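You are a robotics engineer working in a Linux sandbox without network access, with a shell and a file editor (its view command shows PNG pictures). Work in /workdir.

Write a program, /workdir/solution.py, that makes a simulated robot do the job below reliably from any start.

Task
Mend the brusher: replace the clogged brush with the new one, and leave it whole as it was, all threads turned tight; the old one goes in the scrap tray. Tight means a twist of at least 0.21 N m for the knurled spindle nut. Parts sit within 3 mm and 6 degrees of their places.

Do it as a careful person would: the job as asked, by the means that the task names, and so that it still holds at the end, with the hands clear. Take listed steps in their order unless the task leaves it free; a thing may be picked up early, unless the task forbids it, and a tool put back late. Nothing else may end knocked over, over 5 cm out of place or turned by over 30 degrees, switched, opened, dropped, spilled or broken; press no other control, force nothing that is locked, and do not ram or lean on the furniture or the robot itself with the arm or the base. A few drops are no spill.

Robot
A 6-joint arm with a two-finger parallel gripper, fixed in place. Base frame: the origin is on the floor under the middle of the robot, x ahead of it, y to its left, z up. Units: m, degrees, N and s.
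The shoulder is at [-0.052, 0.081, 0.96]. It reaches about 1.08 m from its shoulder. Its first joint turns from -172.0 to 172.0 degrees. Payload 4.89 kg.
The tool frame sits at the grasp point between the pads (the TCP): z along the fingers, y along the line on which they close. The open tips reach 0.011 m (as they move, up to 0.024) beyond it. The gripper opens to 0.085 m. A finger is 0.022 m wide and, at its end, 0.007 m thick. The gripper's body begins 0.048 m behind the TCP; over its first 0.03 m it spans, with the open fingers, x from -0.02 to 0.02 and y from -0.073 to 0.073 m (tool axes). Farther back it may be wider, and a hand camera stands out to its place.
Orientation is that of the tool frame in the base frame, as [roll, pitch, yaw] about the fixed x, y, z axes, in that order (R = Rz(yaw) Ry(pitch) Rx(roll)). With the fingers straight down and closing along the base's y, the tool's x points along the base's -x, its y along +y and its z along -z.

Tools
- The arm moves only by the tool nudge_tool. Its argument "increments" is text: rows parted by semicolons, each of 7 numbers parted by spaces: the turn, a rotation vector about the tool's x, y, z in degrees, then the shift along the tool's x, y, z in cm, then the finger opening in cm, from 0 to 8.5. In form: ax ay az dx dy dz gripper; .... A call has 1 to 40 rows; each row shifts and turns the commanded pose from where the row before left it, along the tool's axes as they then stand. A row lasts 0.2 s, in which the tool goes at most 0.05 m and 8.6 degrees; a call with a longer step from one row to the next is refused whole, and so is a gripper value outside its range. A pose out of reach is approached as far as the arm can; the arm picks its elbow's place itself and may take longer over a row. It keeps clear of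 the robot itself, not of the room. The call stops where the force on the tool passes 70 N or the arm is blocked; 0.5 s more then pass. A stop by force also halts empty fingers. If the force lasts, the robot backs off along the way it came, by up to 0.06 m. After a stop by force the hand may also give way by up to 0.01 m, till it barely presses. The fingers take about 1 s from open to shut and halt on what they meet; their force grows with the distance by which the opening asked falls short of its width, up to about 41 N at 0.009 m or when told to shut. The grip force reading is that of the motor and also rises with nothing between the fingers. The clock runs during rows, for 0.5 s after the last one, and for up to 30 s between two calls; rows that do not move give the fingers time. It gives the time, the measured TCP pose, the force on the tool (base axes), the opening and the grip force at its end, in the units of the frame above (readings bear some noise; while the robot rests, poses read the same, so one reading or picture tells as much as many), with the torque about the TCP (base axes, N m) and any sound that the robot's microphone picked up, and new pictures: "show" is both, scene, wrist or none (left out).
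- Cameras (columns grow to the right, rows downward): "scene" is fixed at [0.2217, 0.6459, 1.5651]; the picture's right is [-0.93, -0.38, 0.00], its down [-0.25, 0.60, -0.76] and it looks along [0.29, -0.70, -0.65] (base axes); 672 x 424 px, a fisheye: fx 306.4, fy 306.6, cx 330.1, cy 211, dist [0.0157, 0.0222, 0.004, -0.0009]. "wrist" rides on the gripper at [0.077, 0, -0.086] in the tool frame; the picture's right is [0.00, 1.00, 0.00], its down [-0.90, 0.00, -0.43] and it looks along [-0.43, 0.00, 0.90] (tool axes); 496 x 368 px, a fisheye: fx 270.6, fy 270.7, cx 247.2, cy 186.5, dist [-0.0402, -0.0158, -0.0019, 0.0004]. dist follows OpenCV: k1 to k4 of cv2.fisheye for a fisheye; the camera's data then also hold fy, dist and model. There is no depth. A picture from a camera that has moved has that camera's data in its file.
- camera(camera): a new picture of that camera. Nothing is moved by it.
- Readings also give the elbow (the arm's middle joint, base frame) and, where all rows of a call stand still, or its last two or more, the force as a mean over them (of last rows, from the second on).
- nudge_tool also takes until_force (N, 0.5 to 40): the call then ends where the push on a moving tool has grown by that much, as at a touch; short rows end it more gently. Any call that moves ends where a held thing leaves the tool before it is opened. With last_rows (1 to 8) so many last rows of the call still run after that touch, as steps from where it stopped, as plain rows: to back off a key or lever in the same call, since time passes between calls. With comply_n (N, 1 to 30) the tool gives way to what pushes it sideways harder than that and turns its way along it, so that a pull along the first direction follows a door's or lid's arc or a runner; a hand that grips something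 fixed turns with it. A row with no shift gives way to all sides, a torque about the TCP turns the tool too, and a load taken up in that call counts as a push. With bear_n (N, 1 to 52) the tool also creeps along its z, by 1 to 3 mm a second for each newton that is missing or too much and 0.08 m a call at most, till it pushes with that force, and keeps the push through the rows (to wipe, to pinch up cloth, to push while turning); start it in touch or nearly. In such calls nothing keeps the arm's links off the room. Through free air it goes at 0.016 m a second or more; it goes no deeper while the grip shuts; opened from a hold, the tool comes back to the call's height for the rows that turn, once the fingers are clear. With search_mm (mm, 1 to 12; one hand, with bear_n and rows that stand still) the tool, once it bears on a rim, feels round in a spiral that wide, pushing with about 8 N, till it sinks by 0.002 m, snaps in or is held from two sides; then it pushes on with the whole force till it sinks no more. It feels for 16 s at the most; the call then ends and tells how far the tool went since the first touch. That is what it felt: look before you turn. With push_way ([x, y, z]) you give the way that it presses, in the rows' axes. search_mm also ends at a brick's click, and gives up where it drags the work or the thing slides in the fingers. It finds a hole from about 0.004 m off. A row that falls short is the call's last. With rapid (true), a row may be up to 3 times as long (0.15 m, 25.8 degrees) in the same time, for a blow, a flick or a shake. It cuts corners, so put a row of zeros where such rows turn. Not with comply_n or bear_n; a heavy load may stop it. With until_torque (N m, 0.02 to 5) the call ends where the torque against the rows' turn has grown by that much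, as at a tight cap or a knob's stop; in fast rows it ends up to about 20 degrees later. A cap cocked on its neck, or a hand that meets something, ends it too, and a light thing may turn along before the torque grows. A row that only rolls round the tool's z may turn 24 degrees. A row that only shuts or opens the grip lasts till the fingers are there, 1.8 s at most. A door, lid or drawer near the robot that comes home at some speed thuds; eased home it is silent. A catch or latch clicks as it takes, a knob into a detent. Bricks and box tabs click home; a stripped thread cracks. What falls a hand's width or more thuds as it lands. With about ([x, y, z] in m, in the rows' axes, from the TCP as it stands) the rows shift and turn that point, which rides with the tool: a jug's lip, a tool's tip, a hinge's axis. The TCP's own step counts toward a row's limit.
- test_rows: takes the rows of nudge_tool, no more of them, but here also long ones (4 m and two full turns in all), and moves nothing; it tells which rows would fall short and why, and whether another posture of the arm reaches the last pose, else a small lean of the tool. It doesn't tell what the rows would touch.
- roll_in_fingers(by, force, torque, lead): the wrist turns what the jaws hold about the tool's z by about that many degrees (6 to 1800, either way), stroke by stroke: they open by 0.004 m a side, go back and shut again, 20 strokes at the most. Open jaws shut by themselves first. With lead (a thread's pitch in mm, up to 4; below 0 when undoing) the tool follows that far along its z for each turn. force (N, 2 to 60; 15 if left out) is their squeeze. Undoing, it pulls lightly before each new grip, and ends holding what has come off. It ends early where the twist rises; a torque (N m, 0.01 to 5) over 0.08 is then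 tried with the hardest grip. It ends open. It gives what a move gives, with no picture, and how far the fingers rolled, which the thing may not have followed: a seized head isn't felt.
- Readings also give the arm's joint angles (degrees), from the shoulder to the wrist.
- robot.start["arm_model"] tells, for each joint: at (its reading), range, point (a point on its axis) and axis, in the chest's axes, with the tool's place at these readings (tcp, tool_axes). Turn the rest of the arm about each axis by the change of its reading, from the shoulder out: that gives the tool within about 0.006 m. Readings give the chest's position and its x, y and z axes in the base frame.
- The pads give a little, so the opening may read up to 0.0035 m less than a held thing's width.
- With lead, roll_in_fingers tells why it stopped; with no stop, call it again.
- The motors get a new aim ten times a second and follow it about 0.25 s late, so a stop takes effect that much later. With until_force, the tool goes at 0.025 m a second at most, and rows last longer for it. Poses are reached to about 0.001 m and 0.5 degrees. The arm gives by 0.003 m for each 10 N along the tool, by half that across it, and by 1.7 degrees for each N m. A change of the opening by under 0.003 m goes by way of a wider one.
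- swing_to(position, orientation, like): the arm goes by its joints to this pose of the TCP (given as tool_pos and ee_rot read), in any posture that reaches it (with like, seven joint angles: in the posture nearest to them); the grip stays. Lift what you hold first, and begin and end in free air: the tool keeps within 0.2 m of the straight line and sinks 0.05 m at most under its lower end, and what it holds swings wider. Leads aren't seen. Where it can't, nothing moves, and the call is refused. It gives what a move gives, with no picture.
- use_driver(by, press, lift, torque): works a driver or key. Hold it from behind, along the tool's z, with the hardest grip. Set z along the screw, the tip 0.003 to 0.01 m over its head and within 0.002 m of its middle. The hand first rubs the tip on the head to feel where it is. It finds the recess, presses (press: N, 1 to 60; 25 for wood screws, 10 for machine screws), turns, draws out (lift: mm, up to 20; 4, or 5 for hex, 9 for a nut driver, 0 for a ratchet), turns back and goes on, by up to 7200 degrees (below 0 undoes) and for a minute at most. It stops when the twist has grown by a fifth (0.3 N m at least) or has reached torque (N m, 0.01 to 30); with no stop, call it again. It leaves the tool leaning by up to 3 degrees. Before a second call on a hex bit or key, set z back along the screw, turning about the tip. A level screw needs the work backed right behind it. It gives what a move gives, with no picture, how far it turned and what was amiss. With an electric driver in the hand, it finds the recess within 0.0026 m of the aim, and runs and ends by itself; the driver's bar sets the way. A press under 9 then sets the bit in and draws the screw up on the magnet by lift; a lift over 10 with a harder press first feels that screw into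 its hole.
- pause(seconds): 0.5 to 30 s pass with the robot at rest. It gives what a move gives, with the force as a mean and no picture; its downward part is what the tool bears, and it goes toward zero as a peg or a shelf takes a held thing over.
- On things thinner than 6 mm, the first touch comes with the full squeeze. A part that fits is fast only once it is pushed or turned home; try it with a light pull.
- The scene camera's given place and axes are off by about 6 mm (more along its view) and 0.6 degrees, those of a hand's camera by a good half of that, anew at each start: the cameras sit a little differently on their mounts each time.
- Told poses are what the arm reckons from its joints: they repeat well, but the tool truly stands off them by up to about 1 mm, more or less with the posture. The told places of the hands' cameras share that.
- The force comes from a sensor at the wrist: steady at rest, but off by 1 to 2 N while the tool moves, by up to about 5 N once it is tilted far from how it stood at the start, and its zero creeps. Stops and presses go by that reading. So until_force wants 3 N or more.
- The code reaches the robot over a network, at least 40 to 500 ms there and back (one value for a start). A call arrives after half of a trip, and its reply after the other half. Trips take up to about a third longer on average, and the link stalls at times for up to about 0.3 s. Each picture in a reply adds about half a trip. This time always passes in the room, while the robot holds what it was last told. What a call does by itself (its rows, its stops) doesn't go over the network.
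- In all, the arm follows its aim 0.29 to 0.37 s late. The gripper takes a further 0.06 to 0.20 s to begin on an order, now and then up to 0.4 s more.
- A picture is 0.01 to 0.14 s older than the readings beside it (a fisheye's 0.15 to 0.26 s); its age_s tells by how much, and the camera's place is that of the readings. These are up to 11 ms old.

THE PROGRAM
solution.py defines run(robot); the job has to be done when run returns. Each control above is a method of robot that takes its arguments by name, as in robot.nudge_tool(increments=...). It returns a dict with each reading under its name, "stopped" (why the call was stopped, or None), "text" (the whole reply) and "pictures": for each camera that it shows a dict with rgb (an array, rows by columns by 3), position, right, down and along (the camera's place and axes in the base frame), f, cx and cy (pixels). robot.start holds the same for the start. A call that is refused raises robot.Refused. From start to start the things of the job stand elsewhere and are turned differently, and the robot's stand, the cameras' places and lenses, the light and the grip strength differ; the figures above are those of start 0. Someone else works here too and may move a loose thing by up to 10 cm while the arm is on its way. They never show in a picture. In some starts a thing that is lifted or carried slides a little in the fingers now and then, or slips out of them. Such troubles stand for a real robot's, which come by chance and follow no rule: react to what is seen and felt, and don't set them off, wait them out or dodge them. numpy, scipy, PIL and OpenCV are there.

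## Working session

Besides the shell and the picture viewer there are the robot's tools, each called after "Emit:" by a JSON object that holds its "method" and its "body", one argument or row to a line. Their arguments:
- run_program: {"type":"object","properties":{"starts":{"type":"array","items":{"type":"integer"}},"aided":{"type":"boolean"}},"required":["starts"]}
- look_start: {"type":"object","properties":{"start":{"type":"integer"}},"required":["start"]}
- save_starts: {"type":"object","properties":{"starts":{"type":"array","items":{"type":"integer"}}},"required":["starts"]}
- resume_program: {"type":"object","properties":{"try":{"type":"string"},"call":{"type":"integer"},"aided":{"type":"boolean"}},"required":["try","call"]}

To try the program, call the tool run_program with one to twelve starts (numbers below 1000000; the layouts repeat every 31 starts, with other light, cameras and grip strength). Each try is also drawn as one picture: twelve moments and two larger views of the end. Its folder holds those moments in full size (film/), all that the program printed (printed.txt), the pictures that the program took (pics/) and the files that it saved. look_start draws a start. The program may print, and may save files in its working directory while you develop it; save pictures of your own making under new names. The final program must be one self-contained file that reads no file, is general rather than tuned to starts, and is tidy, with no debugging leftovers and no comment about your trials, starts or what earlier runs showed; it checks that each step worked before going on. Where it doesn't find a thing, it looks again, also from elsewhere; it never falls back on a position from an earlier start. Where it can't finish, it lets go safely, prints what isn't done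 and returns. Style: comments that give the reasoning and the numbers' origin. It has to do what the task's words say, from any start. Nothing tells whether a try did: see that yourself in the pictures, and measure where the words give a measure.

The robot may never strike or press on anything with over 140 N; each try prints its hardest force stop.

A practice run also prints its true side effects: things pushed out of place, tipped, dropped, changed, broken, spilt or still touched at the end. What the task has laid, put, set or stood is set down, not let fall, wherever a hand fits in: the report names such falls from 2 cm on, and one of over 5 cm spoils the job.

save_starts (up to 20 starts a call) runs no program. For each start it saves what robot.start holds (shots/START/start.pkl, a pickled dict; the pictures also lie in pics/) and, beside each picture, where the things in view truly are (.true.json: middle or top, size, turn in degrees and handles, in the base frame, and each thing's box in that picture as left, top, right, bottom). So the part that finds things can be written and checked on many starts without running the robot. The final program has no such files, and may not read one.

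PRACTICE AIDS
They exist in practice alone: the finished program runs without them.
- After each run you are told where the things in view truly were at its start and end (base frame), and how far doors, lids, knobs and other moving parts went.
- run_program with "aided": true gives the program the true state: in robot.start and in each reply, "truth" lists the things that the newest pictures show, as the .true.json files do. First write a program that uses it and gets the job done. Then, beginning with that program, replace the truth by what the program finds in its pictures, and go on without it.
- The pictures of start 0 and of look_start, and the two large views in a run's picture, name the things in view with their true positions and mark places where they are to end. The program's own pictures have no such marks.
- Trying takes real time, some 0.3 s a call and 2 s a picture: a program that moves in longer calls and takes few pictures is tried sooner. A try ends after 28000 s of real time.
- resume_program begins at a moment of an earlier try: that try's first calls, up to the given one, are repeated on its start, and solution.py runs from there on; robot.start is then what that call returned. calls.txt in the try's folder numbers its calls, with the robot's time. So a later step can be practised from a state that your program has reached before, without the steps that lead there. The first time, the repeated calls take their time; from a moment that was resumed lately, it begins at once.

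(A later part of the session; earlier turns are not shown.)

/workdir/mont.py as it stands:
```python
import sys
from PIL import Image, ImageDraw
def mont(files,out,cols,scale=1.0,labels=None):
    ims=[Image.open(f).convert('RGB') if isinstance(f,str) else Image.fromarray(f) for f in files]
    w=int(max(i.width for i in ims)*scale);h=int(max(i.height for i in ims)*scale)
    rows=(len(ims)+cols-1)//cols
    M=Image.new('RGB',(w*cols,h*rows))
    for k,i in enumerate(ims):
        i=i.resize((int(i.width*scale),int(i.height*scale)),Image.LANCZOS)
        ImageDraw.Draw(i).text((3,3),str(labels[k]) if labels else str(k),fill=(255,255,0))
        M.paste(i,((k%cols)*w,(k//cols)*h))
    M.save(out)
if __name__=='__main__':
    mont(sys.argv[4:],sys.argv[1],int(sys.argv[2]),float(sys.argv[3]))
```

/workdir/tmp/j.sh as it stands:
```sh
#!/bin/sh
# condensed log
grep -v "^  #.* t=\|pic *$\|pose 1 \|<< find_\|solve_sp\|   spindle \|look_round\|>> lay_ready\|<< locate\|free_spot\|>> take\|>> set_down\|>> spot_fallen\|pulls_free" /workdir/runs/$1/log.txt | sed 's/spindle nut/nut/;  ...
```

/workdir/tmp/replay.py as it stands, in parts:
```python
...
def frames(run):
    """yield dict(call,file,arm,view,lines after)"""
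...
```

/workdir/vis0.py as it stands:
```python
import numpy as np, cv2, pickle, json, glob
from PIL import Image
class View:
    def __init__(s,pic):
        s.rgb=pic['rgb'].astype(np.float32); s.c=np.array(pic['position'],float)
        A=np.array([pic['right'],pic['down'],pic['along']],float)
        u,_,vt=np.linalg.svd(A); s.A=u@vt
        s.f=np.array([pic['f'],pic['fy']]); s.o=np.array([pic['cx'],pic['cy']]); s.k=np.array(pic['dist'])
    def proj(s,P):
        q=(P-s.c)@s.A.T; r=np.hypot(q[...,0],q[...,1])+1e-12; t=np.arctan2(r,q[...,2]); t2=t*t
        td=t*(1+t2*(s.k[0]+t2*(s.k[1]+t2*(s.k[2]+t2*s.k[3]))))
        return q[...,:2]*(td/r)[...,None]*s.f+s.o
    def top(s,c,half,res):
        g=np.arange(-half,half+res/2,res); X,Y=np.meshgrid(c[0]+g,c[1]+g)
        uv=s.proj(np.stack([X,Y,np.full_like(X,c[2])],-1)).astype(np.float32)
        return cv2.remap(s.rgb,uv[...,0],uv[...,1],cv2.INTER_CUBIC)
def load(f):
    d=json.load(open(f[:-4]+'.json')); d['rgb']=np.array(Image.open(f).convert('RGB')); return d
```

```bash
cd /workdir && tmp/j.sh 023_start3 150 | sed -n '/DROP/,$p' | grep -v "clear_hand\|>> scrap" | head -130
```

```text
DROP nut [0.694 0.214 0.74 ] 0.882 -54
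 #160 pic nut [0.697, 0.189, 0.755] y-71.0 t90
 pose 3 nut 0.26 [0.6969 0.1889 0.7551] [ 0.93 0.35 -0.03] 91
<< spot_fallen nut [0.686 0.2017 0.8718] -> ([0.6969 0.1889 0.7557],[ 0.9346 0.3548 -0.0251])
<< choose_grip nut [0.6495 0.2943 0.74 ] -> ([0.7096 0.1937 0.7667],20.7851,-45.0000,0.0310)
 #190 pic nut [0.649, 0.294, 0.748] y-111.0 t0
READY nut 34
DROP fl [0.772 0.221 0.74 ] 0.879 -23
 #213 pic fl [0.777, 0.203, 0.745] y-3.0 t180
 pose 3 fl 0.59 [0.7768 0.2036 0.7438] [0.02 0.01 1. ] 1
<< spot_fallen fl [0.7664 0.2148 0.862 ] -> ([0.7768 0.2036 0.745 ],[0. 0. 1.])
READY fl 16
DROP new [0.695 0.297 0.74 ] 0.891 19
 #248 pic new [0.689, 0.301, 0.76] y41.0 t17; nut [0.648, 0.294, 0.748] y-111.0 t0
 pose 3 new 0.32 [0.6892 0.3003 0.7598] [0.32 0.08 0.94] 19
<< spot_fallen new [0.6881 0.3027 0.8672] -> ([0.6892 0.3003 0.7611],[0.3185 0.0795 0.9446])
<< choose_grip new [0.5895 0.3583 0.74 ] -> ([0.6944 0.3016 0.7916],44.0204,0.0000,0.0352)
Trying again: the fingers missed the new.
 #274 pic new [0.695, 0.297, 0.759] y39.0 t16
 pose 3 new 0.32 [0.6948 0.2971 0.7585] [ 0.26 -0.05 0.96] 15
<< spot_fallen new [0.6892 0.3003 0.7611] -> ([0.6948 0.2971 0.7591],[ 0.261 -0.0462 0.9642])
<< choose_grip new [0.5895 0.3583 0.74 ] -> ([0.7044 0.2891 0.7886],-55.0358,-35.0000,0.0352)
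Trying again: the fingers missed the new.
 #305 pic new [0.696, 0.295, 0.759] y42.0 t15
 pose 3 new 0.32 [0.6961 0.2951 0.7583] [ 0.29 -0.03 0.96] 17
<< spot_fallen new [0.6948 0.2971 0.7591] -> ([0.6961 0.2951 0.7598],[ 0.2867 -0.0329 0.9575])
<< choose_grip new [0.5895 0.3583 0.74 ] -> ([0.6929 0.2933 0.7888],8.4471,32.5000,0.0352)
 #335 pic new [0.59, 0.358, 0.752] y42.0 t0
READY new 91
DROP fl [0.819 0.268 0.74 ] 0.867 9
 #356 pic fl [0.791, 0.285, 0.745] y133.0 t0
 pose 3 fl 0.60 [0.7914 0.2849 0.7443] [-0.02 -0. 1. ] 1
<< spot_fallen fl [0.822 0.2668 0.8478] -> ([0.7914 0.2849 0.745 ],[0. 0. 1.])
READY fl 16
DROP nut [0.664 0.348 0.74 ] 0.932 49
 #391 pic nut [0.869, 0.162, 0.748] y155.0 t0
 pose 3 nut 0.31 [0.8702 0.1624 0.7484] [-0.1 -0.12 0.99] 9
<< spot_fallen nut [0.6772 0.3422 0.9209] -> ([0.8702 0.1624 0.7501],[-0.0977 -0.1219 0.9877])
<< choose_grip nut [0.6655 0.2783 0.74 ] -> ([0.87 0.1621 0.7682],51.2691,0.0000,0.0310)
 #423 pic nut [0.664, 0.277, 0.748] y151.0 t0
READY nut 36
DROP new [0.624 0.468 0.74 ] 0.916 -25
 #444 pic new [0.602, 0.472, 0.777] y60.0 t17
 pose 3 new 0.38 [0.6025 0.4723 0.777 ] [-0.19 0.26 0.95] 18
<< spot_fallen new [0.6165 0.4595 0.8933] -> ([0.6025 0.4723 0.777 ],[-0.1859 0.2566 0.9485])
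<< choose_grip new [0.5935 0.3583 0.74 ] -> ([0.598 0.4784 0.8007],-54.0883,17.5000,0.0352)
 #476 pic new [0.594, 0.359, 0.752] y57.0 t0
READY new 34
DROP old [0.689 0.454 0.74 ] 0.892 0
 #495 pic old [0.684, 0.461, 0.755] y-32.0 t8
 pose 3 old 0.13 [0.53 0.4623 0.7496] [ 0.87 0.47 -0.14] 98
 pose 3 old 0.30 [0.685 0.4608 0.7539] [-0.13 0.12 0.98] 10
<< spot_fallen old [0.6896 0.4545 0.8678] -> ([0.685 0.4608 0.7561],[-0.1311 0.1183 0.9843])
<< choose_grip old [0.5699 0.5066 0.744 ] -> ([0.683 0.4626 0.782 ],-42.0665,2.5000,0.0352)
Trying again: stopped in row 10: the held thing left the tool; the commanded pose is now the measured one.
 #539 pic old [0.685, 0.467, 0.755] y-30.0 t8; tray [0.559, 0.508, 0.755] y-62.0 t0
 pose 3 old 0.36 [0.6858 0.4666 0.7538] [-0.14 0.12 0.98] 10
<< spot_fallen old [0.685 0.461 0.9045] -> ([0.6858 0.4666 0.7562],[-0.1353 0.1176 0.9838])
<< choose_grip old [0.5659 0.5066 0.744 ] -> ([0.6842 0.468 0.7826],-41.0055,0.0000,0.0352)
 #562 pic old [0.568, 0.508, 0.914] y45.0 t8
 #570 pic old [0.562, 0.502, 0.756] y39.0 t0
READY old 79
DROP nut [0.701 0.24 0.74 ] 0.887 54
 #595 pic fl [0.795, 0.284, 0.745] y132.0 t0; nut [0.773, 0.293, 0.757] y-176.0 t125
 pose 3 nut 0.26 [0.7726 0.2935 0.7585] [ 0.72 -0.32 -0.61] 128
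<< spot_fallen nut [0.7096 0.2271 0.8763] -> ([0.7726 0.2935 0.7575],[ 0.7194 -0.3244 -0.6142])
<< choose_grip nut [0.6655 0.2783 0.74 ] -> ([0.7822 0.2863 0.7679],140.7312,40.0000,0.0310)
 #631 pic fl [0.795, 0.279, 0.745] y137.0 t0; nut [0.672, 0.271, 0.748] y105.0 t0
 pose 3 nut 0.35 [0.6714 0.2705 0.7484] [0.12 0.05 0.99] 7
<< spot_fallen nut [0.6653 0.2789 0.7522] -> ([0.6714 0.2705 0.7498],[0.1179 0.0467 0.9919])
<< choose_grip nut [0.7415 0.2023 0.74 ] -> ([0.6736 0.2713 0.7678],21.5887,-7.5000,0.0310)
 #661 pic nut [0.743, 0.203, 0.748] y103.0 t0
READY nut 70
DROP fl [0.81 0.301 0.74 ] 0.818 -17
 #684 pic fl [0.811, 0.314, 0.745] y119.0 t0
 pose 3 fl 0.58 [0.8105 0.3144 0.7446] [ 0.02 -0. 1. ] 1
<< spot_fallen fl [0.8091 0.3069 0.8001] -> ([0.8105 0.3144 0.745 ],[0. 0. 1.])
READY fl 16
END clock 1596.7 calls 696
```

```bash
cd /workdir && grep -B8 "fingers missed" runs/023_start3/log.txt | cut -c1-220; echo; tmp/j.sh 023_start1 150 | sed -n '/DROP/,$p' | grep -v "clear_hand\|>> scrap\|spot_fallen" | awk '!s[$0]++' | head -40;  echo; tmp/j.sh 023_start6 150 | sed -n '/DROP/,$p' | grep -v "clear_hand\|>> scrap\|spot_fallen" | head -70
```

```text
  #262 t=600.3 n=7  p=[0.6947, 0.3013, 0.9427] e=[179.7, -0.2, -136.2] F=[0.5, 0.2, -0.4] T=[-0.05, 0.1, -0.01] g=0.0853/0.0 j6=-29.4  
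  #263 t=603.0 n=8  p=[0.6943, 0.301, 0.8324] e=[-180.0, -0.1, -135.8] F=[0.1, 0.3, 0.0] T=[-0.03, 0.04, 0.0] g=0.0853/0.0 j6=-29.9  
  #264 pic 
   pose 1 new brush 0.37 [0.6881 0.2995 0.7627] [0.26 0.05 0.96] 15
  #265 t=605.7 n=1  p=[0.6943, 0.3011, 0.8324] e=[-180.0, -0.1, -135.7] F=[0.3, 0.0, -0.2] T=[0.0, 0.07, 0.01] g=0.0513/0.0 j6=-29.9  
  #266 t=607.4 n=3  p=[0.6944, 0.3012, 0.8211] e=[-180.0, -0.1, -135.7] F=[0.6, -0.1, -0.3] T=[0.03, 0.1, -0.02] g=0.0513/0.2 j6=-29.9  
  #267 t=610.5 n=10 {'until_force': 5.0} p=[0.6947, 0.3014, 0.7918] e=[-180.0, -0.1, -135.7] F=[0.4, -0.1, -0.8] T=[0.02, 0.09, 0.01] g=0.0513/0.1 j6=-29.8  
  #268 t=612.5 n=1  p=[0.695, 0.3016, 0.7939] e=[-179.9, -0.1, -135.7] F=[0.5, 0.1, 3.9] T=[-0.01, 0.1, -0.01] g=0.0232/3.5 j6=-29.8  
Trying again: the fingers missed the new brush.
--
  #291 t=668.3 n=9  p=[0.7043, 0.2894, 0.9434] e=[179.8, -34.8, 125.2] F=[-0.9, -2.0, -0.2] T=[0.21, -0.03, -0.17] g=0.0853/0.0 j6=53.0  
  #292 t=671.0 n=8  p=[0.7044, 0.2891, 0.8278] e=[180.0, -34.9, 124.7] F=[-0.7, -2.0, 0.3] T=[0.19, -0.04, -0.14] g=0.0853/0.0 j6=53.3  
  #293 pic 
   pose 1 new brush 0.35 [0.6943 0.2971 0.7625] [ 0.25 -0.03  0.97] 14
  #294 t=673.8 n=1  p=[0.7044, 0.289, 0.8273] e=[180.0, -34.9, 124.7] F=[-0.6, -1.9, 0.1] T=[0.2, -0.02, -0.14] g=0.0513/0.0 j6=53.3  
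  #295 t=675.5 n=3  p=[0.7047, 0.2888, 0.8159] e=[180.0, -34.9, 124.7] F=[-0.7, -2.1, -0.2] T=[0.24, -0.03, -0.15] g=0.0513/0.0 j6=53.3  
  #296 t=678.6 n=10 {'until_force': 5.0} p=[0.7044, 0.2891, 0.788] e=[180.0, -34.9, 124.7] F=[-1.1, -1.9, 0.3] T=[0.19, -0.08, -0.17] g=0.0513/0.1 j6=53.3  
  #297 t=681.2 n=1  p=[0.7038, 0.2852, 0.794] e=[-179.6, -35.0, 124.8] F=[-11.0, -9.4, 15.3] T=[0.17, 0.11, -0.02] g=0.0259/15.2 j6=52.7  
Trying again: the fingers missed the new brush.

DROP nut [0.736 0.488 0.739] 0.881 46
 #162 pic fl [0.611, 0.415, 0.745] y-45.0 t0; nut [0.647, 0.447, 0.748] y-160.0 t180; old [0.689, 0.575, 0.756] y-34.0 t0; tray [0.688, 0.581, 0.755] 
 pose 3 nut 0.36 [0.6464 0.4472 0.7509] [-0. 0. -1.] 180
<< choose_grip nut [0.6856 0.3312 0.7394] -> ([0.6405 0.4442 0.767 ],26.8649,25.0000,0.0310)
 #196 pic nut [0.69, 0.334, 0.755] y47.0 t90
 pose 3 nut 0.30 [0.6904 0.3344 0.7543] [-0.74 0.67 -0.01] 91
<< choose_grip nut [0.7456 0.2672 0.7394] -> ([0.6786 0.3452 0.7628],137.5766,-60.0000,0.0310)
 #230 pic nut [0.746, 0.267, 0.748] y-31.0 t0
READY nut 72
DROP fl [0.768 0.296 0.739] 0.906 49
 #253 pic fl [0.864, 0.442, 0.75] y-95.0 t16
 pose 3 fl 0.11 [0.7754 0.4591 0.8961] [-0.81 0.51 0.31] 72
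 pose 3 fl 0.09 [0.8259 0.496 0.7581] [ 0.22 0.93 -0.3 ] 108
 pose 3 fl 0.19 [0.8067 0.4931 0.7608] [-0.72 -0.68 0.16] 81
 pose 3 fl 0.19 [0.7039 0.4801 0.7687] [ 0.37 -0.92 -0.08] 95
 pose 3 fl 0.10 [0.8235 0.4185 0.8964] [ 0.32 -0.72 -0.62] 128
 pose 3 fl 0.14 [0.7922 0.44 0.8776] [ 0.3 -0.79 -0.54] 123
 pose 3 fl 0.25 [0.764 0.663 0.7539] [-0.46 -0.84 -0.29] 107
 pose 3 fl 0.59 [0.8639 0.4427 0.7485] [0.14 0.19 0.97] 14
<< choose_grip fl [0.6176 0.4232 0.7394] -> ([0.862 0.4424 0.7649],8.1121,7.5000,0.0390)
Trying again: the fingers missed the fl.
 pose 3 fl 0.39 [0.7761 0.4233 0.8287] [ 0.09 -0.03 1. ] 6
<< choose_grip fl [0.6856 0.3312 0.7394] -> ([0.7761 0.4232 0.8479],36.3177,0.0000,0.0390)
Trying again: the fl sticks on the spindle.
 pose 3 fl 0.25 [0.7891 0.6382 0.7507] [-0.42 -0.84 -0.34] 110
 pose 3 fl 0.31 [0.765 0.1584 0.7441] [-0.69 -0.71 -0.15] 99
 pose 3 fl 0.38 [0.7763 0.4231 0.829 ] [ 0.11 -0.02 0.99] 7
<< choose_grip fl [0.6176 0.4232 0.7394] -> ([0.7761 0.4232 0.8482],21.3177,0.0000,0.0390)
 pose 3 fl 0.25 [0.787 0.6394 0.7504] [-0.42 -0.84 -0.34] 110
 pose 3 fl 0.34 [0.7678 0.1566 0.7391] [-0.69 -0.71 -0.16] 99
 pose 3 fl 0.40 [0.7761 0.4231 0.8289] [-0.1 0.03 -0.99] 174
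<< choose_grip fl [0.6856 0.3312 0.7394] -> ([0.7761 0.4232 0.8482],21.3177,0.0000,0.0390)
 pose 3 fl 0.38 [0.7762 0.4232 0.8286] [ 0.08 -0.01 1. ] 5
<< choose_grip fl [0.6176 0.4232 0.7394] -> ([0.7761 0.4232 0.8478],21.3177,0.0000,0.0390)
 pose 3 fl 0.39 [0.7761 0.4232 0.8292] [0.15 0.01 0.99] 8
<< choose_grip fl [0.6176 0.4232 0.7394] -> ([0.7761 0.4232 0.8484],21.3177,0.0000,0.0390)
 pose 3 fl 0.26 [0.7992 0.6329 0.7503] [0.42 0.83 0.36] 69
 pose 3 fl 0.38 [0.7761 0.423 0.8288] [ 0.1 -0.03 0.99] 6
<< choose_grip fl [0.6176 0.4232 0.7394] -> ([0.7761 0.4232 0.848 ],21.3177,0.0000,0.0390)
 pose 3 fl 0.25 [0.7935 0.6362 0.7504] [-0.42 -0.83 -0.35] 111

DROP nut [0.81 0.252 0.739] 0.892 -14
 #162 pic nut [0.657, 0.113, 0.008] y22.0 t0
 pose 3 nut 0.03 [0.7432 0.3946 0.7445] [-0.67 -0.65 -0.36] 111
 pose 3 nut 0.00 [0.8396 0.4234 0.8722] [ 0.39 0.76 -0.52] 121
 pose 3 nut 0.00 [0.8023 0.3977 0.8864] [-0.65 -0.67 -0.36] 111
 pose 3 nut 0.03 [0.7421 0.398 0.7562] [0.77 0.51 0.37] 68
 pose 3 nut 0.04 [0.7545 0.3854 0.7554] [0.55 0.77 0.33] 70
 pose 3 nut 0.04 [0.7417 0.3989 0.7555] [0.78 0.5 0.38] 68
 pose 3 nut 0.04 [0.7578 0.3864 0.7492] [0.61 0.7 0.37] 68
 pose 3 nut 0.10 [0.3999 0.6981 0.7402] [-0.68 -0.72 0.09] 85
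GAVE UP the nut was not found
DROP new [0.755 0.277 0.739] 0.862 31
 #300 pic new [0.853, 0.317, 0.752] y-131.0 t180
 pose 3 new 0.43 [0.853 0.3163 0.7515] [-0.01 -0.02 -1. ] 179
<< choose_grip new [0.6857 0.3311 0.7388] -> ([0.8545 0.3098 0.7597],-77.2965,-60.0000,0.0710)
 #336 pic new [0.65, 0.348, 0.752] y-155.0 t0
 pose 3 new 0.42 [0.65 0.3476 0.7494] [ 0.07 -0.03 1. ] 4
READY new 52
DROP fl [0.823 0.233 0.739] 0.867 55
 #371 pic fl [0.937, 0.08, 0.745] y-116.0 t0
 pose 3 fl 0.18 [0.65 0.4473 0.7664] [-0.47 0.88 0.03] 88
 pose 3 fl 0.24 [0.9279 0.4728 0.7523] [-0.79 -0.51 -0.34] 110
 pose 3 fl 0.26 [0.918 0.4903 0.7525] [-0.8 -0.54 -0.26] 105
 pose 3 fl 0.64 [0.9367 0.08 0.7424] [ 0.01 0.01 -1. ] 179
READY fl 54
DROP new [0.796 0.427 0.739] 0.937 -34
 #444 pic new [0.821, 0.525, 0.752] y99.0 t180
 pose 3 new 0.44 [0.822 0.5256 0.751 ] [ 0.03 0. -1. ] 178
<< choose_grip new [0.6857 0.3311 0.7388] -> ([0.8165 0.5292 0.76 ],146.2618,-57.5000,0.0710)
 #480 pic new [0.707, 0.302, 0.752] y-10.0 t0
 pose 3 new 0.41 [0.7067 0.302 0.7496] [ 0.04 -0.03 1. ] 3
READY new 52
DROP old [0.818 0.302 0.739] 0.917 -24
 #515 pic old [0.848, 0.249, 0.752] y-134.0 t180
 pose 3 old 0.41 [0.8486 0.2483 0.7484] [ 0.07 -0.04 -1. ] 175
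<< choose_grip old [0.5816 0.5209 0.7428] -> ([0.8486 0.2483 0.7636],8.1376,0.0000,0.0710)
 #539 pic old [0.581, 0.521, 0.93] y-108.0 t180
 #547 pic old [0.578, 0.517, 0.756] y-108.0 t180
 pose 3 old 0.38 [0.5779 0.5164 0.7531] [ 0.02 -0.09 -1. ] 175
READY old 50
DROP fl [0.717 0.476 0.739] 0.925 -49
 #584 pic fl [0.683, 0.503, 0.745] y145.0 t0; old [0.577, 0.517, 0.756] y-108.0 t180; tray [0.577, 0.522, 0.755] y-63.0 t0
 pose 3 fl 0.60 [0.6826 0.5032 0.7425] [0.04 0.04 1. ] 3
READY fl 16
DROP new [0.71 0.521 0.739] 0.821 -6
 #619 pic new [0.716, 0.521, 0.758] y128.0 t14
 pose 3 new 0.39 [0.7161 0.5218 0.7553] [0.19 0.01 0.98] 11
<< choose_grip new [0.6857 0.3311 0.7388] -> ([0.7186 0.5219 0.7837],-25.9850,0.0000,0.0352)
 #650 pic new [0.686, 0.331, 0.752] y147.0 t0; fl [0.682, 0.503, 0.745] y145.0 t0
READY new 35
DROP fl [0.73 0.284 0.739] 0.838 49
 #673 pic fl [0.874, 0.303, 0.745] y173.0 t180
 pose 3 fl 0.63 [0.8743 0.3025 0.7422] [-0. 0.01 1. ] 1
READY fl 16
DROP new [0.736 0.416 0.739] 0.876 -29
 #709 pic new [0.652, 0.331, 0.752] y-43.0 t0
 pose 3 new 0.40 [0.6517 0.3313 0.7501] [ 0.03 -0.01 1. ] 2
READY new 17
END clock 1379.8 calls 721
```

```bash
cd /workdir && grep -m1 -B12 "fingers missed" runs/023_start1/log.txt | cut -c1-220; cat > tmp/t12.py <<'EOF'
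from replay import *
ims=[];lab=[]
L=open('/workdir/runs/023_start1/log.txt').read()
n=int(re.findall(r'#(\d+) t=',L[:L.index('fingers missed')])[-1])
for f in frames('023_start1'):
    if n-22<f['call']<n+12: ims.append(f['file']);lab.append(f['call'])
mont(ims[-6:],'m.png',3,1,lab[-6:])
EOF
cd tmp; python3 t12.py
```

```text
  #354 t=664.0 n=25  p=[0.6737, 0.3833, 0.9425] e=[180.0, 0.0, -158.7] F=[0.2, -0.8, 0.4] T=[0.13, 0.03, -0.01] g=0.0851/0.0 j6=0.0  
  #355 pic 
<< free_spot  clamp flange -> [0.6176 0.4232 0.7394]
<< choose_grip  clamp flange [0.6176 0.4232 0.7394] -> ([0.862  0.4424 0.7649],8.1121,7.5000,0.0390)
>> take  clamp flange ([0.862  0.4424 0.7649],8.1121,7.5000,0.0390)
  #356 t=666.9 n=9  p=[0.8621, 0.4426, 0.9424] e=[-179.9, 7.4, -171.6] F=[-0.2, -1.0, -1.0] T=[0.13, -0.04, 0.0] g=0.0851/0.0 j6=12.4  
  #357 t=669.7 n=10  p=[0.8604, 0.4421, 0.8068] e=[179.9, 6.5, -172.1] F=[-5.1, -1.9, 13.5] T=[-0.07, 0.83, 0.02] g=0.0851/0.1 j6=12.9  
  #358 pic 
   pose 1 clamp flange 0.43 [0.8622 0.4421 0.7519] [0.17 0.21 0.96] 16
  #359 t=671.6 n=1  p=[0.8604, 0.4422, 0.8069] e=[179.9, 6.5, -172.1] F=[-3.2, -3.3, 13.6] T=[0.11, 1.04, 0.05] g=0.0553/0.0 j6=12.9  
  #360 t=673.0 n=3  p=[0.8576, 0.4414, 0.8036] e=[180.0, 4.5, -172.1] F=[-16.6, -3.8, 40.8] T=[-0.41, 2.13, -0.08] g=0.0553/0.2 j6=12.9  
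  #361 t=674.2 n=13 {'until_force': 5.0} p=[0.8579, 0.4415, 0.8036] e=[179.9, 4.1, -172.1] F=[-4.2, -1.9, 5.5] T=[0.11, 0.18, -0.03] g=0.0553/0.1 j6=12.8 stopped in row 3: the force on the tool changed by as much as was 
Trying again: the fingers missed the clamp flange.
```

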